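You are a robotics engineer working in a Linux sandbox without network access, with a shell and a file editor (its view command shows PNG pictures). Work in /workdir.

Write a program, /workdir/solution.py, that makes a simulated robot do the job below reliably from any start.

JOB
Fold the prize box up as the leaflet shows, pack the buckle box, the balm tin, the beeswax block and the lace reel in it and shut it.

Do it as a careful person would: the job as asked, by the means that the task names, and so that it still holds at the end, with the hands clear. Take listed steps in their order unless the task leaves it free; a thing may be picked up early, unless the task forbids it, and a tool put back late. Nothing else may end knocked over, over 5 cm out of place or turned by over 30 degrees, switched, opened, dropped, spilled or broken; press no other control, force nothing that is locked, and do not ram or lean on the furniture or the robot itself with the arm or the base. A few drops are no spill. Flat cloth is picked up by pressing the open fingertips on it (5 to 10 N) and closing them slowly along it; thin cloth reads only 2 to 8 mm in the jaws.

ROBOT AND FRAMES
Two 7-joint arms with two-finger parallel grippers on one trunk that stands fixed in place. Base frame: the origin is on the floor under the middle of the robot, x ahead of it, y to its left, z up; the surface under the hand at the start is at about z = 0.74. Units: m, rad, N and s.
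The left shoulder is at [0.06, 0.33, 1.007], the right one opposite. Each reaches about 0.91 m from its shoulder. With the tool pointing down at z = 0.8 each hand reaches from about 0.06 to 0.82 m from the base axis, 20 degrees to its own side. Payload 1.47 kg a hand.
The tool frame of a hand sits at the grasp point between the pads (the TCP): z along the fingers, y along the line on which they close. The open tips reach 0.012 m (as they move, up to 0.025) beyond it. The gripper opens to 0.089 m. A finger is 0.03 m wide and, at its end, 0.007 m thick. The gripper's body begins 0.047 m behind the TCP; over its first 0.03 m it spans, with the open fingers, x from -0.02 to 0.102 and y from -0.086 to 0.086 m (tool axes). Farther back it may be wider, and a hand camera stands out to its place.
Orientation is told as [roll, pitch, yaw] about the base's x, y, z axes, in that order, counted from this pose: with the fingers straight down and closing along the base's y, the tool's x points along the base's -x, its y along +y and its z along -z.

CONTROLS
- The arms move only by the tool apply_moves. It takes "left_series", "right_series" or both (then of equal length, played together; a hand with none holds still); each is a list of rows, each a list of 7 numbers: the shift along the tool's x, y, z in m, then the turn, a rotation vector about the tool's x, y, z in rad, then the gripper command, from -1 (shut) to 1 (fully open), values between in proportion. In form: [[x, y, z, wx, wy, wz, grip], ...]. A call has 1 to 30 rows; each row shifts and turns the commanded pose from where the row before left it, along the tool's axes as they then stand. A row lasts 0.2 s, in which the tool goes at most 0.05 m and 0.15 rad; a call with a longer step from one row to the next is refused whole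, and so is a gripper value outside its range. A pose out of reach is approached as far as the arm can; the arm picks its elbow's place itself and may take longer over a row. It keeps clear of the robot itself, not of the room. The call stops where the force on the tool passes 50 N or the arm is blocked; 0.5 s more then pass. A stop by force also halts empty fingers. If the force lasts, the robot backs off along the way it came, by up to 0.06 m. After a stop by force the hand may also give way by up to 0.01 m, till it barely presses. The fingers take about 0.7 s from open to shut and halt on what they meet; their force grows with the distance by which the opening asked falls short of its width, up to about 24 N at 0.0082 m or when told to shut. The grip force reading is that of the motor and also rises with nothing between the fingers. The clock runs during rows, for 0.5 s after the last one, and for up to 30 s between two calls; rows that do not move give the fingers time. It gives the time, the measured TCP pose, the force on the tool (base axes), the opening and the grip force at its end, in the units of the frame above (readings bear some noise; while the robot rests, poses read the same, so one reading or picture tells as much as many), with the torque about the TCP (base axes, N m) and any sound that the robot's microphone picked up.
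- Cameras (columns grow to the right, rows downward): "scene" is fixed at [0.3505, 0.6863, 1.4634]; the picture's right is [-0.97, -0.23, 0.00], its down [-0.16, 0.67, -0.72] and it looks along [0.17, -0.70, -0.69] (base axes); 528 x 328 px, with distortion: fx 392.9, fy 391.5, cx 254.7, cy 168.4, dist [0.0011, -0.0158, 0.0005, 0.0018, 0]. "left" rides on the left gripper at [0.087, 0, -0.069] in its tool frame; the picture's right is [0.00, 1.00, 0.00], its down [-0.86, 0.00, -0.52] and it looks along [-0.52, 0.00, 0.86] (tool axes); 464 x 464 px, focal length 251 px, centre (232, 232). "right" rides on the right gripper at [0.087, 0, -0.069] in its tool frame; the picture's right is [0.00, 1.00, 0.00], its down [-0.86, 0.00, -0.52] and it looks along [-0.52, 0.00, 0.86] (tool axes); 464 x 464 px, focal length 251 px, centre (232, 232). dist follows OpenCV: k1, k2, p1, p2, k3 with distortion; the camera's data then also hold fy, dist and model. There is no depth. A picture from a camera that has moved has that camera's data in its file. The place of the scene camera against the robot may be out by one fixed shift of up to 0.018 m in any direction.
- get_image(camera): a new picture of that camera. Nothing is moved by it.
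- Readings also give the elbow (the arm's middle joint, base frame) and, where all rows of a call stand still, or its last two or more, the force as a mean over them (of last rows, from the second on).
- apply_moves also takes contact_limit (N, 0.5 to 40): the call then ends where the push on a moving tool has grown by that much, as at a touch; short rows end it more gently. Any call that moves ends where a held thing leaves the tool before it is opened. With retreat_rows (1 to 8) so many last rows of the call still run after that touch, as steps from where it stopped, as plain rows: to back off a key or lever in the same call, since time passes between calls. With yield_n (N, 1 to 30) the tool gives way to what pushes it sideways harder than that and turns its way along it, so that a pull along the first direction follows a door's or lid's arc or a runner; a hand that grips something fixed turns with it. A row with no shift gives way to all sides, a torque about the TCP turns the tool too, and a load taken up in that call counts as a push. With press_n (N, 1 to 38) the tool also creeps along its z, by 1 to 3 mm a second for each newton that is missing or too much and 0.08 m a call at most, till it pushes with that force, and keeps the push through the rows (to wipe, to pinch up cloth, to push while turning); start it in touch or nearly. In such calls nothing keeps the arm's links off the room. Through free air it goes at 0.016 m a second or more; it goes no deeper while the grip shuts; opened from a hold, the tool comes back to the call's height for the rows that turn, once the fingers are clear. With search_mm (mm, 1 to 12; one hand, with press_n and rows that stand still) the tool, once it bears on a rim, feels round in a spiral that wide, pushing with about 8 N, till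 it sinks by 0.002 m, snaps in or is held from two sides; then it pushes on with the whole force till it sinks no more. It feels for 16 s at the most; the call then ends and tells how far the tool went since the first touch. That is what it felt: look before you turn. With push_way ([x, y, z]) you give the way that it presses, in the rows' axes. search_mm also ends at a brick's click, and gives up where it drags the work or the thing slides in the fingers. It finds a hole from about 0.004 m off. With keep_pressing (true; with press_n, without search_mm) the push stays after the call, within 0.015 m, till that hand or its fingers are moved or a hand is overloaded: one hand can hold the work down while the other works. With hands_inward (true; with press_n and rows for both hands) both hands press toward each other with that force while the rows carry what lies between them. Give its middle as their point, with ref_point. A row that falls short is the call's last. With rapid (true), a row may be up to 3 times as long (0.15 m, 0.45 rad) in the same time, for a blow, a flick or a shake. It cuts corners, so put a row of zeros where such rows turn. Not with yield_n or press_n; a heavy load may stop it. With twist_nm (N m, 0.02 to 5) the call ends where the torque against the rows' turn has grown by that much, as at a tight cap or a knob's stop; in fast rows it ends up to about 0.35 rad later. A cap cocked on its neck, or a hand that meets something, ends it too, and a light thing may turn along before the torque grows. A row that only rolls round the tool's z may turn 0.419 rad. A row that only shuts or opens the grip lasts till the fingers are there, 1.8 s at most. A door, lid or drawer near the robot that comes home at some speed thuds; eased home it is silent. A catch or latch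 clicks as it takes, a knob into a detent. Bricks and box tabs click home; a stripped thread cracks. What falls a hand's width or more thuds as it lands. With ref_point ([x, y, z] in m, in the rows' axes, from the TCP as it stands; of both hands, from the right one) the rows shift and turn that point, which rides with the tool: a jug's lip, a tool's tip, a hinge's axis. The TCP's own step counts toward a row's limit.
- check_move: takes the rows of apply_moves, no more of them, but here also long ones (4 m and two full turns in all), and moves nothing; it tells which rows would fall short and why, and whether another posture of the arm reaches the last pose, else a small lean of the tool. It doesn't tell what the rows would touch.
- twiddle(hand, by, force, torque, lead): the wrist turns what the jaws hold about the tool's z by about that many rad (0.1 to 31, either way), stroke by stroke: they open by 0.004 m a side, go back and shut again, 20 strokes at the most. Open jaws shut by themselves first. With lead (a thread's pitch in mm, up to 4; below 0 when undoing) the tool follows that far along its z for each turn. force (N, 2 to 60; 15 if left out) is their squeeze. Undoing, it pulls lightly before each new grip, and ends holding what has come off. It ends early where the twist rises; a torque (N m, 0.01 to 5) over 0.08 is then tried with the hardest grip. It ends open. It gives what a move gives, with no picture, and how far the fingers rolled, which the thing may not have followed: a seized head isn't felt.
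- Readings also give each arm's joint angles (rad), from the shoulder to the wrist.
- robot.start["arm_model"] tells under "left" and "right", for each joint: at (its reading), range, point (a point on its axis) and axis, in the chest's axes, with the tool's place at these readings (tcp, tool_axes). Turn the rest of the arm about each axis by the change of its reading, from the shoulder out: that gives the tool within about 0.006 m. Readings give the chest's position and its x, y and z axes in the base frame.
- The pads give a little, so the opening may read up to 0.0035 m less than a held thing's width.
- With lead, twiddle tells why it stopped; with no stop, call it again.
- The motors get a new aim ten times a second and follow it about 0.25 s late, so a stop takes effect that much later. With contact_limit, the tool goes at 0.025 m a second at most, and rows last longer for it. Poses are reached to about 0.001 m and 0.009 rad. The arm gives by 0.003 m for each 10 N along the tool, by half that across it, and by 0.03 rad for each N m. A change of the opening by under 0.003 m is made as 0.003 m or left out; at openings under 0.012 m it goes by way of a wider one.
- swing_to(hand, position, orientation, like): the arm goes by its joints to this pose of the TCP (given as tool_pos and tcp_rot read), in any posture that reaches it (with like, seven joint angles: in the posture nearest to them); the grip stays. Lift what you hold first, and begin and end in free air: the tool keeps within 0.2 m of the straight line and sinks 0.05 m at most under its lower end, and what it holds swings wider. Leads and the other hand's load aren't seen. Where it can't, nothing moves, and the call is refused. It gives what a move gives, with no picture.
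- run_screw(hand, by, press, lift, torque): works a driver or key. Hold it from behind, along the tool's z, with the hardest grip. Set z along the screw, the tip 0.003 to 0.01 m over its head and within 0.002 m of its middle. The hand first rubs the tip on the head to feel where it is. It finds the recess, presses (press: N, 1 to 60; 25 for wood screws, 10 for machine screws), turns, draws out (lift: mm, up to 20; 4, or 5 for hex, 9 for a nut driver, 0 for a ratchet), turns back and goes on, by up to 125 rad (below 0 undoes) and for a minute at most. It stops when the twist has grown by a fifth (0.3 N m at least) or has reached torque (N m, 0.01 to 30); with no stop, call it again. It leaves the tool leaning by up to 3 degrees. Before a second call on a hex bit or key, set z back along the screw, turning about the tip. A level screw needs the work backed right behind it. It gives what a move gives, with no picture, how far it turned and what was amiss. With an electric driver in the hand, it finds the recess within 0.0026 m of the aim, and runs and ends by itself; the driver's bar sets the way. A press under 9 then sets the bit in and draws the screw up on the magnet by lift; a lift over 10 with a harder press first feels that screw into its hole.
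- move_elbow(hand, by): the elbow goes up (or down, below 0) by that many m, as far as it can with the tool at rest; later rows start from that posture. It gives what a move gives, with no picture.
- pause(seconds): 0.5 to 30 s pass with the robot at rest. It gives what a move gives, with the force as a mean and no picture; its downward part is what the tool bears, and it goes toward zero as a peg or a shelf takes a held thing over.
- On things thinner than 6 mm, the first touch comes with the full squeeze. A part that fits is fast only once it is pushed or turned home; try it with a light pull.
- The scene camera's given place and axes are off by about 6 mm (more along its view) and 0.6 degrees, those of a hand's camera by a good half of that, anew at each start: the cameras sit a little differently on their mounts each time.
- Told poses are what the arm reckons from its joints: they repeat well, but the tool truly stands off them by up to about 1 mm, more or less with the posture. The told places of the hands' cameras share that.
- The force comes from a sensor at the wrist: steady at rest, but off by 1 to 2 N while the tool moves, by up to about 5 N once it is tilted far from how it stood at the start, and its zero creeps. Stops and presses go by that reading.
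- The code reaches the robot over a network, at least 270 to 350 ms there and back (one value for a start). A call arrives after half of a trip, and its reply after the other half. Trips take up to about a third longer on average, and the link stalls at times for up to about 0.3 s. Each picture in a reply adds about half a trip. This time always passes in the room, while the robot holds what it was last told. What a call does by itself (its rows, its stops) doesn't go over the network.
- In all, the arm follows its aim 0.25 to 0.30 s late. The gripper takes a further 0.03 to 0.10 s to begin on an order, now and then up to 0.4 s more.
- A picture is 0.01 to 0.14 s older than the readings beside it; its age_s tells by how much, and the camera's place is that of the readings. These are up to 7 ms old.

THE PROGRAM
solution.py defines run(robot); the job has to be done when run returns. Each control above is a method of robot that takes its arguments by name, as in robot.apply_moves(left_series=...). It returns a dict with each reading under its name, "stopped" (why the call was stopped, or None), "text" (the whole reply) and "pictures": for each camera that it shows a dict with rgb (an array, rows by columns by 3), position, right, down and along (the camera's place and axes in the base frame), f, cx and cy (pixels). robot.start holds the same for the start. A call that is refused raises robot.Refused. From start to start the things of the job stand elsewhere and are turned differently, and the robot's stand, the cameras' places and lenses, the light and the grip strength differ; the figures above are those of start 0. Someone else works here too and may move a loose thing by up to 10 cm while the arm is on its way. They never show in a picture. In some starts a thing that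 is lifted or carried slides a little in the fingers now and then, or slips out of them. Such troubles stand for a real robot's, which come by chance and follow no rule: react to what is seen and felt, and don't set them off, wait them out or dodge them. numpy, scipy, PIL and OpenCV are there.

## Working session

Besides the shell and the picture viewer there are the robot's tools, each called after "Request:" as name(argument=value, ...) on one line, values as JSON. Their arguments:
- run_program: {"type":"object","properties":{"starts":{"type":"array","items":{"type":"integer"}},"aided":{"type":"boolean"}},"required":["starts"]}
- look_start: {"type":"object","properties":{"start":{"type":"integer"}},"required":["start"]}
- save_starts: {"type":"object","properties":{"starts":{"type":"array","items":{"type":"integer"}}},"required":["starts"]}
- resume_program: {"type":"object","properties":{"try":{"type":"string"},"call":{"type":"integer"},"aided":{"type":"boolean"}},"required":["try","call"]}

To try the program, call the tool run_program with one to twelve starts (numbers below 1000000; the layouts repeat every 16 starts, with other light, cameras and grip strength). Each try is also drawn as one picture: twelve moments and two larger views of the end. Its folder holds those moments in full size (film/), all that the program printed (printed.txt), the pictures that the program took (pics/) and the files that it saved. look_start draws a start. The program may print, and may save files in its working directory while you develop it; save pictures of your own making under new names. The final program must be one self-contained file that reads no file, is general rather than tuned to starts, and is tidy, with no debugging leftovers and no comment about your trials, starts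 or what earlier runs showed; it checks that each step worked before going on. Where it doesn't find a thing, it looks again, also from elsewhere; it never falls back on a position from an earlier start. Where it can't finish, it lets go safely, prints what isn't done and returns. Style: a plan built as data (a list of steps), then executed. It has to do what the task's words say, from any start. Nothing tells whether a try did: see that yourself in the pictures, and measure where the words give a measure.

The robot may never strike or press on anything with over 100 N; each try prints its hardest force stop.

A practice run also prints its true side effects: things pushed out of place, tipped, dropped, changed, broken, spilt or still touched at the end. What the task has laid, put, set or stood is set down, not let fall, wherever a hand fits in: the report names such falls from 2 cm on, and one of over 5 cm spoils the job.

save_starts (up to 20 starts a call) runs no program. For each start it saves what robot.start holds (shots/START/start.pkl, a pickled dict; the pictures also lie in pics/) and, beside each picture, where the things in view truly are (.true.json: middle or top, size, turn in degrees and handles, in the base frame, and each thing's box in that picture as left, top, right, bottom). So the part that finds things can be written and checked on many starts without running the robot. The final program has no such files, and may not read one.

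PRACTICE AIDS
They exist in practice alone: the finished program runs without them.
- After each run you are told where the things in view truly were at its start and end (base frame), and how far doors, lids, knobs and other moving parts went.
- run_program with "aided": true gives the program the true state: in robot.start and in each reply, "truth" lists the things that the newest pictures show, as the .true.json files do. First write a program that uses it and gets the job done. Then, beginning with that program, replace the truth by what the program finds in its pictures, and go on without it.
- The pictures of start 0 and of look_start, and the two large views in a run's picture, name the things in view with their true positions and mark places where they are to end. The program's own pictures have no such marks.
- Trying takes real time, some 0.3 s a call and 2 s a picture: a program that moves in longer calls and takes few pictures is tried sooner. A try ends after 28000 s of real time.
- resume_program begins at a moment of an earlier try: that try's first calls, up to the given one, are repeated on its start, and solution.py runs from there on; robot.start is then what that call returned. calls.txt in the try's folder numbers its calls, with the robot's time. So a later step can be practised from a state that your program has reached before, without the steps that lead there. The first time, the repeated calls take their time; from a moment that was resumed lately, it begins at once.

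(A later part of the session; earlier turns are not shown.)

```bash
cd /workdir && f(){ awk -v a="^\\\\[$2\\\\]" -v b="^\\\\[$3\\\\]" '$0~a{p=1} $0~b{p=0} p' runs/073_start$1/moves.txt | grep -v " withdraw \| go \| unwind \|look\|let_go" | cut -c1-110 | head -$4; }; f 128 11 12 22 | tail -13; echo; f 124 13 14 60 | tail -50; grep "true" runs/073_start127/moves.txt | head -9
```

```text
    true buckle box [ -56. -114.   23.] tilt 90 yaw -19
308 nudge t=813.1 L(-58,-115,82) e1 box(0,1) -0/0 
309 nudge t=816.3 L(-58,-115,46) e30 box(0,1) -0/0 stopped in row 11 (left hand): touch
310 nudge t=820.9 L(-69,-150,90) e1 box(0,1) -0/0 
    true buckle box [ -70. -146.   23.] tilt 90 yaw -18
319 nudge t=850.7 L(-71,-146,82) e1 box(0,2) -0/0 
320 nudge t=853.8 L(-71,-146,46) e30 box(0,2) -0/0 stopped in row 11 (left hand): touch
321 nudge t=858.3 L(-82,-181,90) e1 box(0,2) -0/0 
    true buckle box [ -82. -178.   23.] tilt 90 yaw -17
330 nudge t=886.1 L(-84,-180,82) e0 box(-0,1) -0/0 
331 nudge t=889.3 L(-84,-180,46) e30 box(-0,1) -0/0 stopped in row 12 (left hand): touch
332 nudge t=893.9 L(-73,-146,90) e0 box(-0,1) -0/0 
    true buckle box [ -72. -146.   23.] tilt 90 yaw -18

    true beeswax block [-269. -373.   21.] tilt 0 yaw -84
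374 pick t=981.3 L(-269,-373,80) e0 w88 box(2,-0) 0/0 
    felt 1.3 12.0 365.0 0.0 60.0 84.0
376 pick t=984.3 L(-269,-373,42) e0 w84 box(2,-0) 0/0 
377 pick t=986.3 L(-269,-373,11) e1 w84 box(2,-0) 0/0 
    felt 0.9 2.2 -0.6 0.0
379 pick t=989.5 L(-269,-373,12) e0 w60 box(2,-0) 0/0 
380 pack t=993.4 L(38,30,79) e1 w76 box(2,-0) 0/0 
    true beeswax block [-11. -32.  32.] tilt 0 yaw -14
389 nudge t=1028.8 L(-4,-45,82) e1 box(2,-0) 0/0 
390 nudge t=1032.1 L(-4,-46,42) e26 box(2,-0) 0/0 stopped in row 12 (left hand): touch
391 nudge t=1036.5 L(2,-9,90) e1 box(2,-0) 0/0 
    true beeswax block [ 2. 12. 22.] tilt 43 yaw -11
400 pick t=1069.5 L(-1,12,82) e2 w89 box(2,-0) 0/0 
    felt 3.0 3.0 438.0 0.0 60.0 68.0
402 nudge t=1076.9 L(-0,13,82) e1 box(2,-0) 0/0 
403 nudge t=1080.2 L(-0,12,42) e23 box(2,-0) 0/0 stopped in row 12 (left hand): touch
404 nudge t=1084.9 L(35,24,90) e2 box(2,-0) 0/0 
    true beeswax block [ 3. 15. 12.] tilt 0 yaw -10
414 pick t=1122.4 L(1,14,81) e1 w89 box(2,-1) 0/0 
    felt 0.6 3.0 439.0 0.0 60.0 68.0
416 nudge t=1129.4 L(1,14,83) e1 box(2,-1) 0/0 
417 nudge t=1133.8 L(2,14,22) e3 box(2,-1) 0/0 stopped in row 16 (left hand): touch
418 nudge t=1138.3 L(36,23,90) e1 box(2,-1) 0/0 
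    true beeswax block [37. 24. 12.] tilt 0 yaw -11
427 pick t=1170.2 L(38,23,79) e1 w88 box(2,-0) 0/0 
    felt 1.7 3.0 439.0 0.0 60.0 68.0
429 pick t=1176.4 L(38,23,32) e1 w68 box(2,-0) 0/0 
430 pick t=1178.5 L(38,23,2) e1 w68 box(2,-0) 0/0 
    felt 1.6 2.2 -1.9 0.0
432 pick t=1181.0 L(38,23,3) e1 w60 box(2,-0) 0/0 
433 pack t=1183.7 L(38,30,33) e0 w60 box(2,-0) 0/0 
434 pack t=1186.6 L(38,30,3) e8 w60 box(2,-0) 0/0 stopped in row 10 (left hand): touch
435 pack t=1189.3 L(38,30,91) e1 w67 box(2,-0) 0/0 
    true balm tin [-48.  48.  13.] tilt 0 yaw -12
441 pick t=1203.6 L(-49,49,81) e1 w89 box(2,-1) 0/0 
    felt 4.5 3.0 450.0 0.0 52.0 60.0
443 pick t=1210.3 L(-50,49,39) e5 w60 lF(1,-2,7) box(1,-1) 0/0 
444 pick t=1211.8 L(-53,49,38) e34 w60 lF(1,-0,2) box(2,-1) 0/0 stopped in row 3 (left hand): touch
    true balm tin [-48.  49.  13.] tilt 0 yaw -12
453 pick t=1246.3 L(-48,49,80) e0 w88 box(2,-0) -0/0 
    felt 2.8 3.0 450.0 0.0 52.0 60.0
455 pick t=1252.2 L(-49,50,39) e5 w61 lF(1,-2,7) box(1,-0) -0/0 
456 pick t=1253.7 L(-51,50,38) e34 w60 lF(1,-0,3) box(1,-0) -0/0 stopped in row 3 (left hand): touch
    true balm tin [-47.  48.  13.] tilt 0 yaw -12
466 pick t=1292.1 L(-50,49,80) e0 w89 box(1,-1) 0/0 
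    felt 4.0 12.0 450.0 0.0 52.0 60.0
468 nudge t=1299.4 L(-50,49,83) e1 box(1,-1) 0/0 
469 nudge t=1303.8 L(-50,50,23) e4 box(1,-1) 0/0 stopped in row 16 (left hand): touch
470 nudge t=1307.1 L(-40,34,90) e1 box(1,-1) 0/0 
    true buckle box [-277. -346.   22.] tilt 0 yaw 37
    true buckle box [ -96. -108.   10.] tilt 0 yaw 149
    true balm tin [-212. -434.   22.] tilt 0 yaw 37
    true balm tin [-189. -358.   22.] tilt 0 yaw 36
    true beeswax block [-131. -375.   21.] tilt 0 yaw 37
    true beeswax block [35. 20. 12.] tilt 0 yaw 176
    true lace reel [-195. -304.   36.] tilt 90 yaw -1
    true lace reel [-195. -304.   36.] tilt 90 yaw -1
    true lace reel [-195. -304.   36.] tilt 90 yaw -1
```

```bash
cd /workdir; ls; wc -l src/*.py; cat mk.sh; cat final.py; cat sub.py
```

```text
ed.py
final.py
handshape.py
kin.py
last.sh
mk.sh
mkm.sh
mont.py
o1.txt
o2.txt
off.py
old
pairs.pkl
pics
rect.py
runs
shots
solution.py
src
st.py
start0
sub.py
t1.py
t10.py
t11.py
t12.py
t13.py
t2.py
t20.py
t21.py
t22.py
t23.py
t24.py
t25.py
t26.py
t27.py
t28.py
t29.py
t3.py
t30.py
t31.py
t32.py
t33.py
t34.py
t35.pkl
t35.py
t36.py
t37.py
t38.py
t39.py
t4.py
t40.py
t41.py
t42.py
t43.py
t44.py
t45.py
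t46.py
t47.py
t48.py
t49.py
t5.py
t50.py
t51.py
t52.py
t53.py
t54.py
t55.py
t56.py
t6.py
t7.py
t8.py
t9.py
tab.py
top.py
v
   111 src/dev.py
    10 src/exp.py
    96 src/fold0.py
   277 src/fold1.py
    91 src/job.py
   261 src/motion.py
    78 src/route.py
   588 src/see.py
   525 src/skills.py
  2037 total
#!/bin/bash
# mk.sh [options-line] [run step]
cat src/motion.py src/see.py src/route.py src/skills.py src/job.py src/dev.py > solution.py
echo "$1" >> solution.py
if [ -n "$2" ]; then R=$(ls -d runs/$2*); L=$(grep "^$3 " $(find $R -name states.txt) | tail -1); echo "RESUME='$(echo $L | cut -d' ' -f3)'" >> solution.py; echo "$R call $(echo $L | cut -d' ' -f2)"; fi
python -c "compile(open('solution.py').read(),'s','exec')"
# builds the clean solution.py from src (without the logging hooks)
import re,sys
s=''.join(open(f'src/{f}.py').read() for f in ('motion','see','route','skills','job'))
s,n=re.subn(r'\n    def (note|looked|felt)\(self[^\n]*\):\n        pass\n','',s); assert n==3,n
s,n=re.subn(r'(?m)^ +self\.(note|looked|felt)\([^\n]*\n','',s); print('hook calls',n)
assert not re.search(r'\b(note|looked)\b|\.felt',s)
out=sys.argv[1] if len(sys.argv)>1 else 'solution.py'
open(out,'w').write(s); compile(s,'s','exec')
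print(len(s.splitlines()),'lines; longest',max(map(len,s.splitlines())))
def sub(f,a,b,n=1):
    f='src/'+f+'.py'; s=open(f).read(); assert s.count(a)>=1,(f,a); assert n==0 or s.count(a)==n,(f,a,s.count(a)); open(f,'w').write(s.replace(a,b))
def between(f,a,b,new):
    f='src/'+f+'.py'; s=open(f).read(); i=s.index(a); j=s.index(b,i) if b else len(s); open(f,'w').write(s[:i]+new+s[j:])
```

```bash
cd /workdir; cat src/skills.py
```

```text
ACROSS = {"left": 450, "right": 90}     # headings at which the jaws close along the box's x
ALONG = {"left": 540, "right": 0}       # and along its y, with the camera away from the other hand
FRONT, BACK = (0, -76.5), (0, 76.5)     # hinges of the base
GRIP = (0, -73.2)                       # middle of the rolled front


def skin(hinge, out, *panels, off=0.0):
    """Follows (length, fold) pairs from a hinge on the table; gives the point on the outer face and its normal."""
    point, angle = vec(*hinge[:2], 1.5), 0.0
    for length, fold in panels:
        angle += fold
        point = point + length * (cos(angle) * way(out) + sin(angle) * UP)
    normal = sin(angle) * way(out) - cos(angle) * UP
    return point + (1.5 + off) * normal, normal


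def around(place, heading, lean, width, opening):
    """Fingers that far open round a thing of that width which lies at the place."""
    return Frame(*place[:2], 0).pose(UP * (place[2] - TABLE + 4 + SIDE * sin(lean)), heading, -lean * way(heading),
                                     grip_for(opening), by=(0, 0, tips_beyond(width)))


class Hands:
    """What the hands can do to the box and the things, wherever the eyes last saw them."""

    def __init__(self, arms, eyes):
        self.arms, self.eyes, self.move = arms, eyes, arms.move
        self.bent, self.curled = {}, False

    @property
    def frame(self):
        return self.eyes.box.frame

    def angle(self, panel):
        return self.eyes.box.angles[panel]

    def expect(self, angles):
        """Tells the eyes how these panels should now stand, and that they may spring."""
        self.eyes.box = self.eyes.box.folded(angles)
        self.eyes.loose = list(dict.fromkeys(self.eyes.loose + list(angles)))

    def travel(self, hand, goal, z=None):
        return self.arms.travel(hand, goal, z or max(self.eyes.box.top + 25, 130))

    def press(self, poses, forces, **meanwhile):
        """Sets shut fingers down on the card and has them push with these forces."""
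        arms = self.arms
        self.move({**meanwhile, **{hand: self.travel(hand, pose) + at(30, pose.moved(25 * UP)) + at(8, pose.moved(5 * UP))
                                   for hand, pose in poses.items()}})
        wanted = {hand: arms.force(hand)[2] + forces[hand] for hand in poses}
        deeper = {hand: 5 + forces[hand] / 5 for hand in poses}
        for _ in range(6):
            self.move({hand: at(4, arms.pose[hand].moved(-mm * UP)) for hand, mm in deeper.items()})
            lack = {hand: wanted[hand] - arms.force(hand)[2] for hand in poses}
            if all(lack[hand] < 0.15 * forces[hand] for hand in poses):
                break
            deeper = {hand: np.clip(lack[hand] / (2.5 if lack[hand] > 0 else 7), -3, 6) for hand in poses}

    def hold(self, hand, spot, lean, heading, force, **meanwhile):
        self.press({hand: self.frame.touch((*spot, 3), UP, heading, lean)}, {hand: force}, **meanwhile)

    def drag(self, places):
        """Slides the open blank along under a finger tip of each hand, as far apart as they can reach."""
        places = places[abs(places[:, 2] - places[0, 2]) < 72]
        middle, stands = Frame(*places[len(places) // 2]), {}
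        spots = {"left": [(-80, -66), (-30, -20), (-30, 30)], "right": [(76, 258), (60, 210), (50, 160)]}
        for hand in HANDS:
            for spot, lean in product(spots[hand], range(8, 26, 2)):
                heading = outward(hand, middle.point((*spot, 0))) - middle.yaw
                stands[hand] = (*spot, 3), UP, heading, -lean * way(heading)
                if stretch(hand, placed(places, [spot - WRIST * sin(lean) * way(heading)[:2]])).max() < 0:
                    break
        self.press({hand: self.frame.touch(*stand) for hand, stand in stands.items()}, {"left": 6, "right": 16})
        sunk = {hand: self.arms.pose[hand].tip - self.frame.touch(*stand).tip for hand, stand in stands.items()}
        self.move({hand: at(1e3, *[Frame(*place).touch(*stand).moved(sunk[hand]) for place in paced(places)])
                   for hand, stand in stands.items()})
        self.eyes.box = Box(Frame(*places[-1]), self.eyes.box.angles)
        self.move({hand: at(4, self.arms.pose[hand].at_height(12)) for hand in HANDS})

    def pinch(self, hand, spot, heading, **meanwhile):
        """Takes the box by the standing wall at that spot."""
        pose = self.frame.pose((*spot, 18), heading, grip=grip_for(36))
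        self.move({hand: self.travel(hand, pose) + at(20, pose), **meanwhile})
        self.move({hand: at(5, pose.but(grip=grip_for(18)), *[pose.but(grip=-1)] * 3)})
        if not 0.5 < self.arms.width(hand) < 14:
            raise Trouble("the wall is not between the fingers")

    def unpinch(self, hand):
        pose = self.arms.pose[hand].but(grip=grip_for(36))
        self.move({hand: at(5, pose, pose, pose) + at(25, pose.at_height(75))})

    def slide(self, places):
        """Slides the box along by its front wall or its left side, or drags it while neither of them stands."""
        if self.angle("inner wall") == 90:
            spot, heading = GRIP, ALONG["left"]
        elif self.angle("left side") > 70:
            spot, heading = (-91.5, 0), ACROSS["left"]
        else:
            return self.drag(places)
        self.pinch("left", spot, heading, right=self.travel("right", Pose((330, -480, TABLE + 200), 45)))
        self.move({"left": at(1e3, *[Frame(*place).pose((*spot, 18.5), heading) for place in paced(places)])}, laden=True)
        self.eyes.box = Box(Frame(*places[-1]), self.eyes.box.angles)
        self.unpinch("left")

    def catch(self, hand, pad, edge, out, push, holder, lying):
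        """Feels with the outer pad for the edge of a panel while the other hand holds the box.

        Gives how far out of its place the edge was felt, and how far beyond it the pad is now aimed."""
        arms, u, other = self.arms, way(out), OTHER[hand]
        start = pad(edge + 8 * u)
        self.hold(other, *holder, **{hand: self.travel(hand, start) + at(30, start.moved(25 * UP))})
        arms.tare(hand)
        width = (start.grip + 1) * 44.35
        held, outwards = arms.pose[other].moved(arms.force(other) * (1, 1, 0) / 2.6), self.frame.axes @ u
        self.move({hand: at(8, start.moved(7 * UP)) + at(3, start), other: at(2, held)})
        edge, aim, felt = edge + UP * max(0, arms.force(hand)[2] - 4) / 3.3, -2.0, 0.0
        for tries in range(6 if lying else 2):
            self.move({hand: at(3, *[pad(edge + 8 * u)] * (tries == 0), pad(edge + aim * u)),
                       other: at(2, held.moved(0.25 * max(felt, 0) * outwards))})
            felt = arms.force(hand) @ outwards
            if felt > push * (0.9 - 0.05 * tries):
                bite = (arms.measured(hand).tip - arms.pose[hand].tip) @ outwards + (arms.width(hand) - width) / 2
                self.felt(aim + bite, bite)
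                return aim + bite, bite
            aim -= np.clip(0.6 * (push - felt), 1, 5)
        if lying:
            raise Trouble("no edge was felt")
        return 0.0, 5.0

    def felt(self, *a):
        pass

    def fold(self, panel, hand, heading, hinge, length, push, holder, top, seconds):
        """Turns a lying panel up with the open fingers, then bends it over to `top` so that it stays standing."""
        frame, out, hinge = self.frame, PANELS[panel][2], vec(*hinge, 0)

        def pad(p, width=50, lean=4.5):
            return frame.pad(p, heading, out, width, lean)

        def under(angle, r, width=50):
            return pad(skin(hinge, out, (r, angle))[0], width, np.interp(angle, [30, 72, 110], [4.5, 18, 24]))

        def arc(end):
            return at(5, *[under(a, length - np.interp(a, [50, 72], [bite, 4])) for a in np.linspace(5, end, 9)])

        if self.angle(panel) < 58:
            edge = hinge + length * way(out) - UP
            shift, bite = self.catch(hand, pad, edge, out, push, holder, self.angle(panel) < 10)
            hinge, edge, r = hinge + shift * way(out), edge + shift * way(out), length - 12
            for _ in range(3):      # a first lift by friction leaves the edge high enough to get under it
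                self.move({hand: arc(50) + at(8, under(36, length + 5), pad(edge + 6 * way(out) + 6 * UP))
                           + at(3, pad(edge + 3 * way(out)), pad(edge - bite * way(out)))})
                self.move({hand: arc(72)})
                if np.linalg.norm(self.arms.force(hand)) > 1.6:
                    break
                bite += 1.5
            else:
                raise Trouble("the " + panel + " slips off the finger")
            self.move({hand: at(5, under(78, r))})
            self.move({hand: at(8, *[under(a, r, np.interp(a, [80, 120], [50, 26])) for a in (85, 95, 105, 115)])
                       + at(10, under(100, r + 6, 26), under(85, length + 3, 26), under(80, length + 15, 26))})
            self.move({hand: at(10, self.arms.pose[hand].but(grip=-1))})
        else:
            beside = pad(hinge + (length + 8) * way(out)).but(grip=-1)
            self.hold(OTHER[hand], *holder, **{hand: self.travel(hand, beside)})
        self.crease(hand, heading, hinge, out, length - 10, top, seconds)

    def crease(self, hand, heading, hinge, out, r, top, seconds):
        """Bends a panel over with the shut fingers till their reading shows that it is at `top`, and keeps it there."""
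        frame, angles = self.frame, np.arange(60, 180, 0.25)

        def behind(angle, off=0):
            return frame.touch(*skin(hinge, out, (r, angle), off=off), heading,
                               way(out) * np.interp(angle, [90, 160], [22, 8]))

        def reached():
            pose = self.arms.measured(hand)
            nose = frame.local(pose.tip + NOSE @ pose.axes.T) - hinge - 1.5 * UP
            return np.interp(-1.2, [min(nose @ (sin(a) * way(out) - cos(a) * UP)) for a in angles], angles)

        aim = top + 4
        self.move({hand: self.travel(hand, behind(38, 6), 62) + at(20, behind(38, 6))})
        self.move({hand: at(10, *map(behind, np.linspace(50, top - 12, 8))) + at(3, behind(aim))})
        for _ in range(5):
            self.arms.pause(2)
            short = top - reached()
            self.felt(aim, top - short)
            if short < 1.5:
                break
            aim += min(4, 0.7 * short)
            self.move({hand: at(2, behind(aim))})
        self.arms.pause(seconds)
        self.move({hand: at(12, *map(behind, np.linspace(top, 64, 8)[1:])) + at(20, behind(55, 6), behind(55, 6).at_height(75))})

    def further(self, panel, goal, first):
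        """How far to bend a panel for it to rest at the goal: `first` at first, then more by what is lacking."""
        before = self.bent.get(panel)
        top = before + 1.2 * (goal - self.angle(panel)) if before and self.angle(panel) > 55 else before or first
        self.bent[panel] = min(top, 172)
        return self.bent[panel]

    def raise_side(self, hand):
        s, panel = SIGN[hand], hand + " side"
        self.fold(panel, hand, ACROSS[hand], (91.5 * s, 0), 49, 17, ((-20 * s, 0), (-22 * s, 0, 0), ALONG[OTHER[hand]], 34),
                  self.further(panel, 91, 152), 6)
        self.expect({panel: 91, hand + " front ear": -20, hand + " back ear": -20})

    def turn_ears(self, hand):
        """Sweeps both ears of a side round, from outside, with the shut fingers upright."""
        s, frame = SIGN[hand], self.frame

        def behind(end, angle, off=0):
            along, normal = vec(-s * sin(angle), end * cos(angle), 0), vec(s * cos(angle), end * sin(angle), 0)
            p = 36 * along + np.clip(3 * normal, -1, 1) * (SIDE, 13, 0)
            p += normal * (abs(normal) @ (SIDE, 13, 0) + 1.5 + off - p @ normal)
            return frame.pose(p + (92 * s, 73.2 * end, 14), ALONG[hand])

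        ears = {end: hand + name for end, name in ((1, " back ear"), (-1, " front ear")) if self.angle(hand + name) < EARS}
        self.hold(OTHER[hand], (-30 * s, 0), (-18 * s, 0, 0), ALONG[OTHER[hand]], 12,
                  **{hand: self.travel(hand, behind(max(ears), -35, 14))})
        for end, ear in ears.items():
            self.move({hand: self.travel(hand, behind(end, -35, 14)) + at(25, behind(end, -35, 14))})
            self.move({hand: at(12, *[behind(end, a) for a in np.linspace(-35, 152, 14)])})
            self.arms.pause(3)
            self.move({hand: at(20, *[behind(end, a) for a in (130, 110, 90, 70, 60)]) + at(30, behind(end, 60).at_height(75))})
            self.eyes.box = self.eyes.box.folded({ear: 83})

    def square(self):
        """Nudges both sides upright, since their ears drag on the card."""
        def beside(hand, angle, off=0):
            return self.frame.touch(*skin((91.5 * SIGN[hand], 0), OUT[hand], (40, angle), off=off), ALONG[hand],
                                    14 * way(OUT[hand]))

        self.move({h: self.travel(h, beside(h, 60, 8)) + at(25, beside(h, 60, 8)) for h in HANDS})
        self.move({h: at(6, beside(h, 75), *[beside(h, 90)] * 3) for h in HANDS})
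        self.move({h: at(10, beside(h, 70, 4)) + at(25, beside(h, 70, 4).at_height(80)) for h in HANDS})

    def lift_front(self, holder):
        """Takes the front by its edge, which overhangs the table, stands it up and starts the fold at its top."""
        frame = self.frame

        def pad(p, width=56):
            return frame.pad(p, 180, 270, width, 13)

        shift, _ = self.catch("right", pad, vec(0, -178, -3), 270, 9, holder, self.angle("front wall") < 6)
        hinge = (0, -76 - shift)

        def outer(wall, top, inner, r):
            return skin(hinge, 270, (49, wall), (6.7, top), (r, inner))[0]

        self.move({"right": at(6, *[pad(outer(wall, bend, bend, 46) - 3 * vec(0, -cos(wall), 1 + sin(wall)))
                                    for wall, bend in ((3, 3), (8, 7), (14, 10), (25, 11), (40, 11), (55, 11))])})
        self.move({"right": at(8, pad(outer(68, 6, 5, 36)), pad(outer(82, 6, 5, 36), 50))})
        self.move({"right": at(6, *[pad(outer(*k, 36), 40) for k in ((90, 8, 7), (92, 20, 10), (92, 35, 9), (92, 50, 8))])})
        self.arms.pause(1)
        if np.linalg.norm(self.arms.force("right")) < 2:
            raise Trouble("the front slips off the finger")
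        self.move({"right": at(12, *[pad(outer(*k), 40) for k in ((80, 35, 3, 38), (60, 25, 2, 42), (52, 22, 2, 60))])})
        self.move({"right": at(10, self.arms.pose["right"].but(grip=-1))})
        self.expect({"front wall": 52, "wall top": 25})
        return hinge

    def lock_front(self):
        """Rolls the front over the ears and down inside, and pushes it home till its tabs click into the base."""
        arms, frame, back = self.arms, self.frame, self.frame.axes[:, 1]
        holder, hinge, pushes = ((22, 48), 27 * way(135), 495, 34), FRONT, [0]
        roll = [(46, 15, 0, 35, 6), (65, 28, 3), (85, 36, 6), (90, 50, 8), (90, 80, 10), (90, 90, 35)]
        curled = self.curled or self.angle("wall top") > 45
        if curled:                      # the finger has to stay near the top till the ears hold the curl
< truncated lines 272-288 >
...ve({"right": at(5, *[on(*k) for k in roll[1:] + [(90, 90, 55, 42), (90, 90, 66, 44)]])})
        with suppress(Trouble):         # the jolt with which the wall snaps through may end a call
            for i in range(16):
                pushes.append(arms.force("right") @ back)
                if pushes[-1] > 36 or gap() < 23 or "click" in arms.reply["text"]:
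                    break
                rise = 0.7 * np.clip(TABLE + 5 + 0.45 * i - arms.measured("right").tip[2], -3, 3) - 0.3
                share = min(pushes[-1] / 2 + 1, 13) + arms.force("left") @ back         # the table bears the rest
                self.move({"right": at(3, arms.pose["right"].moved(-3 * back + rise * UP)),
                           "left": at(3, arms.pose["left"].moved(np.clip(share / 2, -3, 3) * back))})
        self.curled |= max(pushes) > 3
        if not arms.clicks and (gap() > 31 or max(pushes) < 3):
            raise Trouble("the inner wall does not go home")
        with suppress(Trouble):
            self.move({"right": at(2, arms.pose["right"].at_height(-3)), "left": at(1, arms.pose["left"])})
        self.move({"right": at(3, arms.measured("right").at_height(-1).moved(-4 * back)), "left": at(1, held)})
        seat = frame.touch((-68, frame.local(arms.measured("right").tip)[1] - 19.5, 53), UP, ALONG["left"], (-28, 0, 0))
        self.move({"left": self.travel("left", seat.moved(100 * back), 85) + at(30, seat.at_height(85), seat.moved(14 * UP))
                   + at(4, seat.moved(-3 * UP))})
        for _ in range(6):
            if arms.force("left")[2] < 28:
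                self.move({"left": at(3, arms.pose["left"].moved(-3 * UP))})
        self.move({"left": at(8, seat.at_height(85)), "right": at(2, arms.measured("right").moved(8 * back + 3 * UP))})
        self.eyes.box, self.eyes.loose = self.eyes.box.folded(LOCKED), []

    def behind_lid(self, wall, lid, off=0, r=120):
        """Shut fingers against the outside of the lid: a wedge under its end while it is low, else on its face."""
        lean = (0, np.interp(wall + lid, [50, 100, 170], [38, 25, 12]), 0)
        if wall + lid < 52:
            return self.frame.pose(skin(BACK, 90, (49.5, wall), (144.5, lid))[0] + (0, off, 0), 180, lean,
                                   by=(0, -13, -23))
        return self.frame.touch(*skin(BACK, 90, (49.5, wall), (r, lid), off=off), 180, lean)

    def raise_back(self):
        """Stands the tray on its back wall, which bends that upright, and sets it down again."""
        def tipped(angle):
            point, _ = skin(BACK, 270, (149.7, angle), off=-18.5)
            return self.frame.pose(point - min(2, angle / 5) * UP, 180, (0, angle, 0))

        self.pinch("right", GRIP, 180, left=self.travel("left", self.eyes.aside("left")))
        self.move({"right": at(15, *map(tipped, (5, 10, 20, 30, 45, 60, 75, 90)))}, laden=True)
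        self.arms.pause(2)
        self.move({"right": at(25, *map(tipped, (75, 60, 45, 30, 20, 10))) + at(8, tipped(4), tipped(0))}, laden=True)
        self.expect({"back wall": 34})
        self.unpinch("right")

    def lay_back(self):
        """Presses the lid down again, so that its wings and flap can be folded on the table."""
        def inside(wall, off=0):
            point, normal = skin(BACK, 90, (159.5, wall), off=-3 - off)
            return self.frame.touch(point, -normal, 180, (0, -10, 0))

        self.pinch("left", GRIP, ALONG["left"], right=self.travel("right", inside(60, 5), 235))
        self.move({"right": at(25, inside(60, 5)) + at(15, *map(inside, (50, 40, 30, 20, 10, 4))) + at(3, inside(0, -1))})
        self.arms.pause(8)
        self.move({"right": at(20, inside(0, 140))})
        self.expect({"back wall": 6})
        self.unpinch("left")

    def raise_wing(self, hand):
        s, panel = SIGN[hand], hand + " wing"
        self.fold(panel, hand, ACROSS[hand], (87 * s, 212), 39, 17, ((-20 * s, 205), (-22 * s, 0, 0), ALONG[OTHER[hand]], 34),
                  self.further(panel, 94, 155), 6)
        self.expect({panel: 93})

    def raise_flap(self):
        self.fold("flap", "right", 180, (0, 269), 40, 17, ((0, 190), (0, -24, 0), ALONG["left"], 34),
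                  self.further("flap", 70, 125), 2)
        self.expect({"flap": 70})

    def finger_room(self, thing, places, heading, opening):
        """The room that is left round the fingers when they stand that far open at these places."""
        fingers = places[..., None, :] + [side * (opening / 2 + 5) * way(heading + 90) + along * way(heading)
                                          for side in (-1, 1) for along in (-10, 0, 10)]
        room = np.minimum(self.eyes.from_walls(fingers, self.eyes.in_tray(places)) - 2, self.eyes.from_others(fingers, thing))
        if places[..., 2].max() < TABLE + 2:        # it lies on the bare table, maybe beside the board
            room = np.minimum(room, np.maximum(self.eyes.ground.room(fingers[..., :2]), 0) + 3)
        return room.min(-1) - 6

    def grasp(self, thing, seen):
        """The best way to take the thing: the hand's heading and lean, the width that it grips and its opening."""
        out, ways = outward("left", seen.place), []
        for angle, lean, spare in product(range(0, 360, 15 if thing.round else 90), range(0, 28, 2), (24, 16, 8)):
            heading, across = wrap(seen.yaw + 90 + angle, out), not thing.round and angle % 180 > 0
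            width, wrist = thing.size[int(across)], seen.place - WRIST * sin(lean) * way(heading)
            opening = min(88, width + spare)
            if abs(heading - 360) < 115 and abs(heading - out) < 150 and stretch("left", wrist[None, :2]) < 0:
                cramped = max(0, 3 - self.finger_room(thing, seen.place, heading, opening))
                ways.append((lean + 12 * across + 5 * cramped - 0.5 * spare + 0.02 * abs(heading - 400),
                             heading, lean, width, opening))
        if not ways:
            raise Trouble("the " + thing.name + " is out of reach")
        return min(ways)[1:]

    def nudge(self, thing, heading, lean):
        """Presses lightly on a thing that leans, stands on edge or is hemmed in, and draws it to where there is room."""
        eyes, seen = self.eyes, self.eyes.things[thing]
        if seen.miss > ODD:
            shifts = np.array([36 * way(seen.yaw + angle) for angle in (90, -90)])
        else:
            shifts = np.array([far * way(angle) for angle in range(0, 360, 15) for far in (18, 27, 36)])
        ends = seen.place + shifts
        walls = eyes.from_walls(ends, eyes.in_tray(seen.place, 10))
        room = np.minimum(walls, eyes.from_others(ends, thing) + 25 * (seen.place[2] > TABLE + 16)) + 0.1 * walls
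        pose = Pose(seen.place + 16 * UP, heading, -lean * way(heading))
        self.move({"left": self.travel("left", pose, 100) + at(15, pose.at_height(82))})
        if self.move({"left": at(4, pose)}, contact_limit=2):
            eyes.empty.append(seen.place)
            return
        top = self.arms.pose["left"].moved(-3 * UP)
        end = top.moved(shifts[room.argmax()] - 4 * UP * (top.tip[2] > seen.place[2] + 26))
        self.move({"left": at(2, top) + at(3, end) + at(20, end.at_height(90))})
        eyes.handled[thing] = end.at_height(0).tip

    def pick(self, thing):
        """Takes the thing between the left fingers; gives their lean and its width."""
        arms, eyes = self.arms, self.eyes
        for height in (80, 150, 150):
            above, seen = eyes.seek(thing), None
            heading, lean, width, _ = self.grasp(thing, eyes.things[thing])
            if eyes.things[thing].miss > ODD:
                break
            aslant = around(eyes.things[thing].place, arms.pose["left"].heading, lean, width, 88)
            self.move({"left": self.travel("left", aslant, height)})
            seen = eyes.pinpoint(thing, (above, eyes.view("left")))
            self.felt(*(seen.miss, seen.place[2] - TABLE, *self.grasp(thing, seen)) if seen else (99,))
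            if seen:
                heading, lean, width, opening = self.grasp(thing, seen)
                break
        if not seen or self.finger_room(thing, seen.place, heading, opening) < -4:
            self.nudge(thing, heading, lean)
            raise Trouble("the " + thing.name + " could not be taken as it lay")
        pose = around(seen.place, heading, lean, width, opening)
        self.move({"left": self.travel("left", pose, 80) + at(15, pose.moved(30 * UP))})
        if not self.move({"left": at(5, pose)}, contact_limit=6) and arms.pose["left"].tip[2] > pose.tip[2] + 10:
            raise Trouble("the fingers met something on their way down")
        close = eyes.view("left")
        now = thing.find(close, lambda place: seen.place[2] - TABLE)
        self.felt(*(now.miss, *(now.place - seen.place) @ pose.axes) if now else (99,))
        if now and np.linalg.norm(now.place - seen.place) > 12:
            now = eyes.pinpoint(thing, (above, close))      # its height may have been misjudged
            if not now or abs(now.place[2] - seen.place[2]) > 20:
                raise Trouble("the " + thing.name + " has been moved")
            self.move({"left": at(4, pose.moved(UP * (now.place - seen.place)))}, contact_limit=6)
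        pose = arms.pose["left"].but(grip=grip_for(width - 10))
        self.move({"left": at(5, pose.but(grip=grip_for(width + 5)), pose, pose, pose)})
        eyes.handled[thing] = seen.place
        if eyes.in_tray(seen.place):
            eyes.things[thing] = None
        if abs(arms.width("left") - width) > 5:
            raise Trouble("the " + thing.name + " is not between the fingers")
        return lean, width

    def free_spot(self, thing, heading, opening):
        """The thing's spot in the tray, shifted a little if it or the fingers lack room there."""
        shifts = np.array(list(product(range(-8, 9), range(-8, 9), [0])))
        spots = self.frame.point(shifts + (*thing.spot, 3))
        body = spots[:, None] + thing.body(self.frame.yaw)
        room = np.min([self.eyes.from_walls(body).min(1) - 7, self.eyes.from_others(body, thing).min(1),
                       self.finger_room(thing, spots, heading, opening)], 0)
        return spots[(np.minimum(room, 4) - 0.1 * np.linalg.norm(shifts, axis=1)).argmax()]

    def pack(self, things):
        """Carries the unpacked thing with the clearest spot there, lowers it till it bears and lets it go."""
        eyes = self.eyes
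        thing = max(things, key=lambda t: (not eyes.packed(t), eyes.from_others(self.frame.point((*t.spot, 3)), t)))
        lean, width = self.pick(thing)
        heading = self.frame.yaw + (540 if width < thing.size[0] else 450 if lean else 630)
        pose = around(self.free_spot(thing, heading, width + 7), heading, lean, width, width - 10)
        try:
            self.move({"left": self.travel("left", pose, 80) + at(15, pose.moved(30 * UP))}, laden=True)
            for _ in range(2):
                if self.arms.measured("left").tip[2] > pose.tip[2] + 5:
                    self.move({"left": at(4, pose.moved(-8 * UP))}, laden=True, contact_limit=3)
        except Trouble:
            eyes.fell.add(thing)
            raise
        finally:
            eyes.handled[thing] = place = self.arms.pose["left"].at_height(0).tip
            eyes.things[thing] = Sighting(ODD + 1, place, 0)
        eyes.fell.discard(thing)
        pose = self.arms.pose["left"].but(grip=grip_for(width + 7))
        self.move({"left": at(3, pose, pose, pose) + at(20, pose.at_height(90))})

    def shut(self):
        """The right hand brings the lid over; the left steadies the box and tucks the flap in behind the front wall."""
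        arms, frame = self.arms, self.frame

        def front(z, off=0, y=-78):
            return frame.touch((0, y - off, z), vec(0, -1, 0), 630, (0, -25, 0))

        def flap(lid, fold, r=31, off=0):
            return frame.touch(*skin(BACK, 90, (49.5, 90), (143, lid), (r, fold), off=off), 630, (0, -25, 0))

        def lid(wall, fold):
            return self.behind_lid(wall, fold, r=np.interp(fold, [10, 50], [120, 75]))

        first = self.behind_lid(min(30, self.angle("back wall") - 3), 2, 20)
        self.move({"right": self.travel("right", first, 215) + at(25, first),
                   "left": self.travel("left", front(40, 8), 90) + at(25, front(40, 8)) + at(4, front(40, 0.5))})
        self.move({"right": at(12, *[lid(*k) for k in ((32, 2), (45, 4), (60, 6), (75, 8), (88, 8), (91, 15), (92, 22),
                                                       (92, 30), (92, 38), (92, 46), (91, 54), (90, 62))])})
        ready = flap(62, 55, 31, 6)
        self.move({"left": at(12, front(40, 32), front(40, 32).at_height(ready.tip[2] - TABLE + 3), ready)})
        for tucks in (((62, 65), (62, 78)), ((62, 90), (63, 100)), ((66, 104, 29), (70, 104, 25))):
            self.move({"left": at(4, *[flap(*k) for k in tucks]), "right": at(3, lid(90, tucks[-1][0]))})
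        self.move({"right": at(2, lid(90, 78)), "left": at(3, front(67, 0, -64))})
        self.move({"left": at(6, front(67, 14), front(46, 14), front(46, 0.5))})
        for _ in range(2):      # once let go, the back wall springs back a little and lifts the lid
            self.move({"right": at(2, lid(90, 84), lid(90, 88), lid(90, 91.5))})
            arms.pause(6)
            self.move({"right": at(4, arms.pose["right"].moved(20 * UP))})
        self.move({"left": at(6, front(46, 15))})
        self.eyes.box = self.eyes.box.folded({"front wall": 90, "wall top": 90})
        self.expect({"back wall": 88, "lid": 91})

    def let_go(self):
        """Opens the fingers a little where they hold something, and draws both hands back along their tools."""
        arms = self.arms
        if arms.width("left") > 25 and arms.pose["left"].grip < grip_for(arms.width("left") - 4):
            self.move({"left": at(5, arms.pose["left"].at_height(0))}, laden=True, contact_limit=3)
        poses = {hand: arms.measured(hand) for hand in HANDS}
        for hand, pose in poses.items():
            if pose.grip < grip_for(arms.width(hand) - 1):
                poses[hand] = pose.but(grip=min(1.0, grip_for(arms.width(hand) + 16)))
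        self.move({hand: at(3, pose, pose, pose) + at(10, pose.moved(-pose.axes[:, 2] * max(0, TABLE + 90 - pose.tip[2])))
                   for hand, pose in poses.items()})

    def withdraw(self):
        """Lets go and takes the hands to their own sides, one at a time, as far as each can."""
        with suppress(Trouble, self.arms.robot.Refused):
            self.let_go()
        for hand in ("left", "right", "left"):
            goal = self.eyes.aside(hand).but(grip=self.arms.pose[hand].grip)
            with suppress(Trouble, self.arms.robot.Refused):
                self.move({hand: self.travel(hand, goal)}, contact_limit=15)
            with suppress(self.arms.robot.Refused):
                self.arms.unwind(hand, goal)
```

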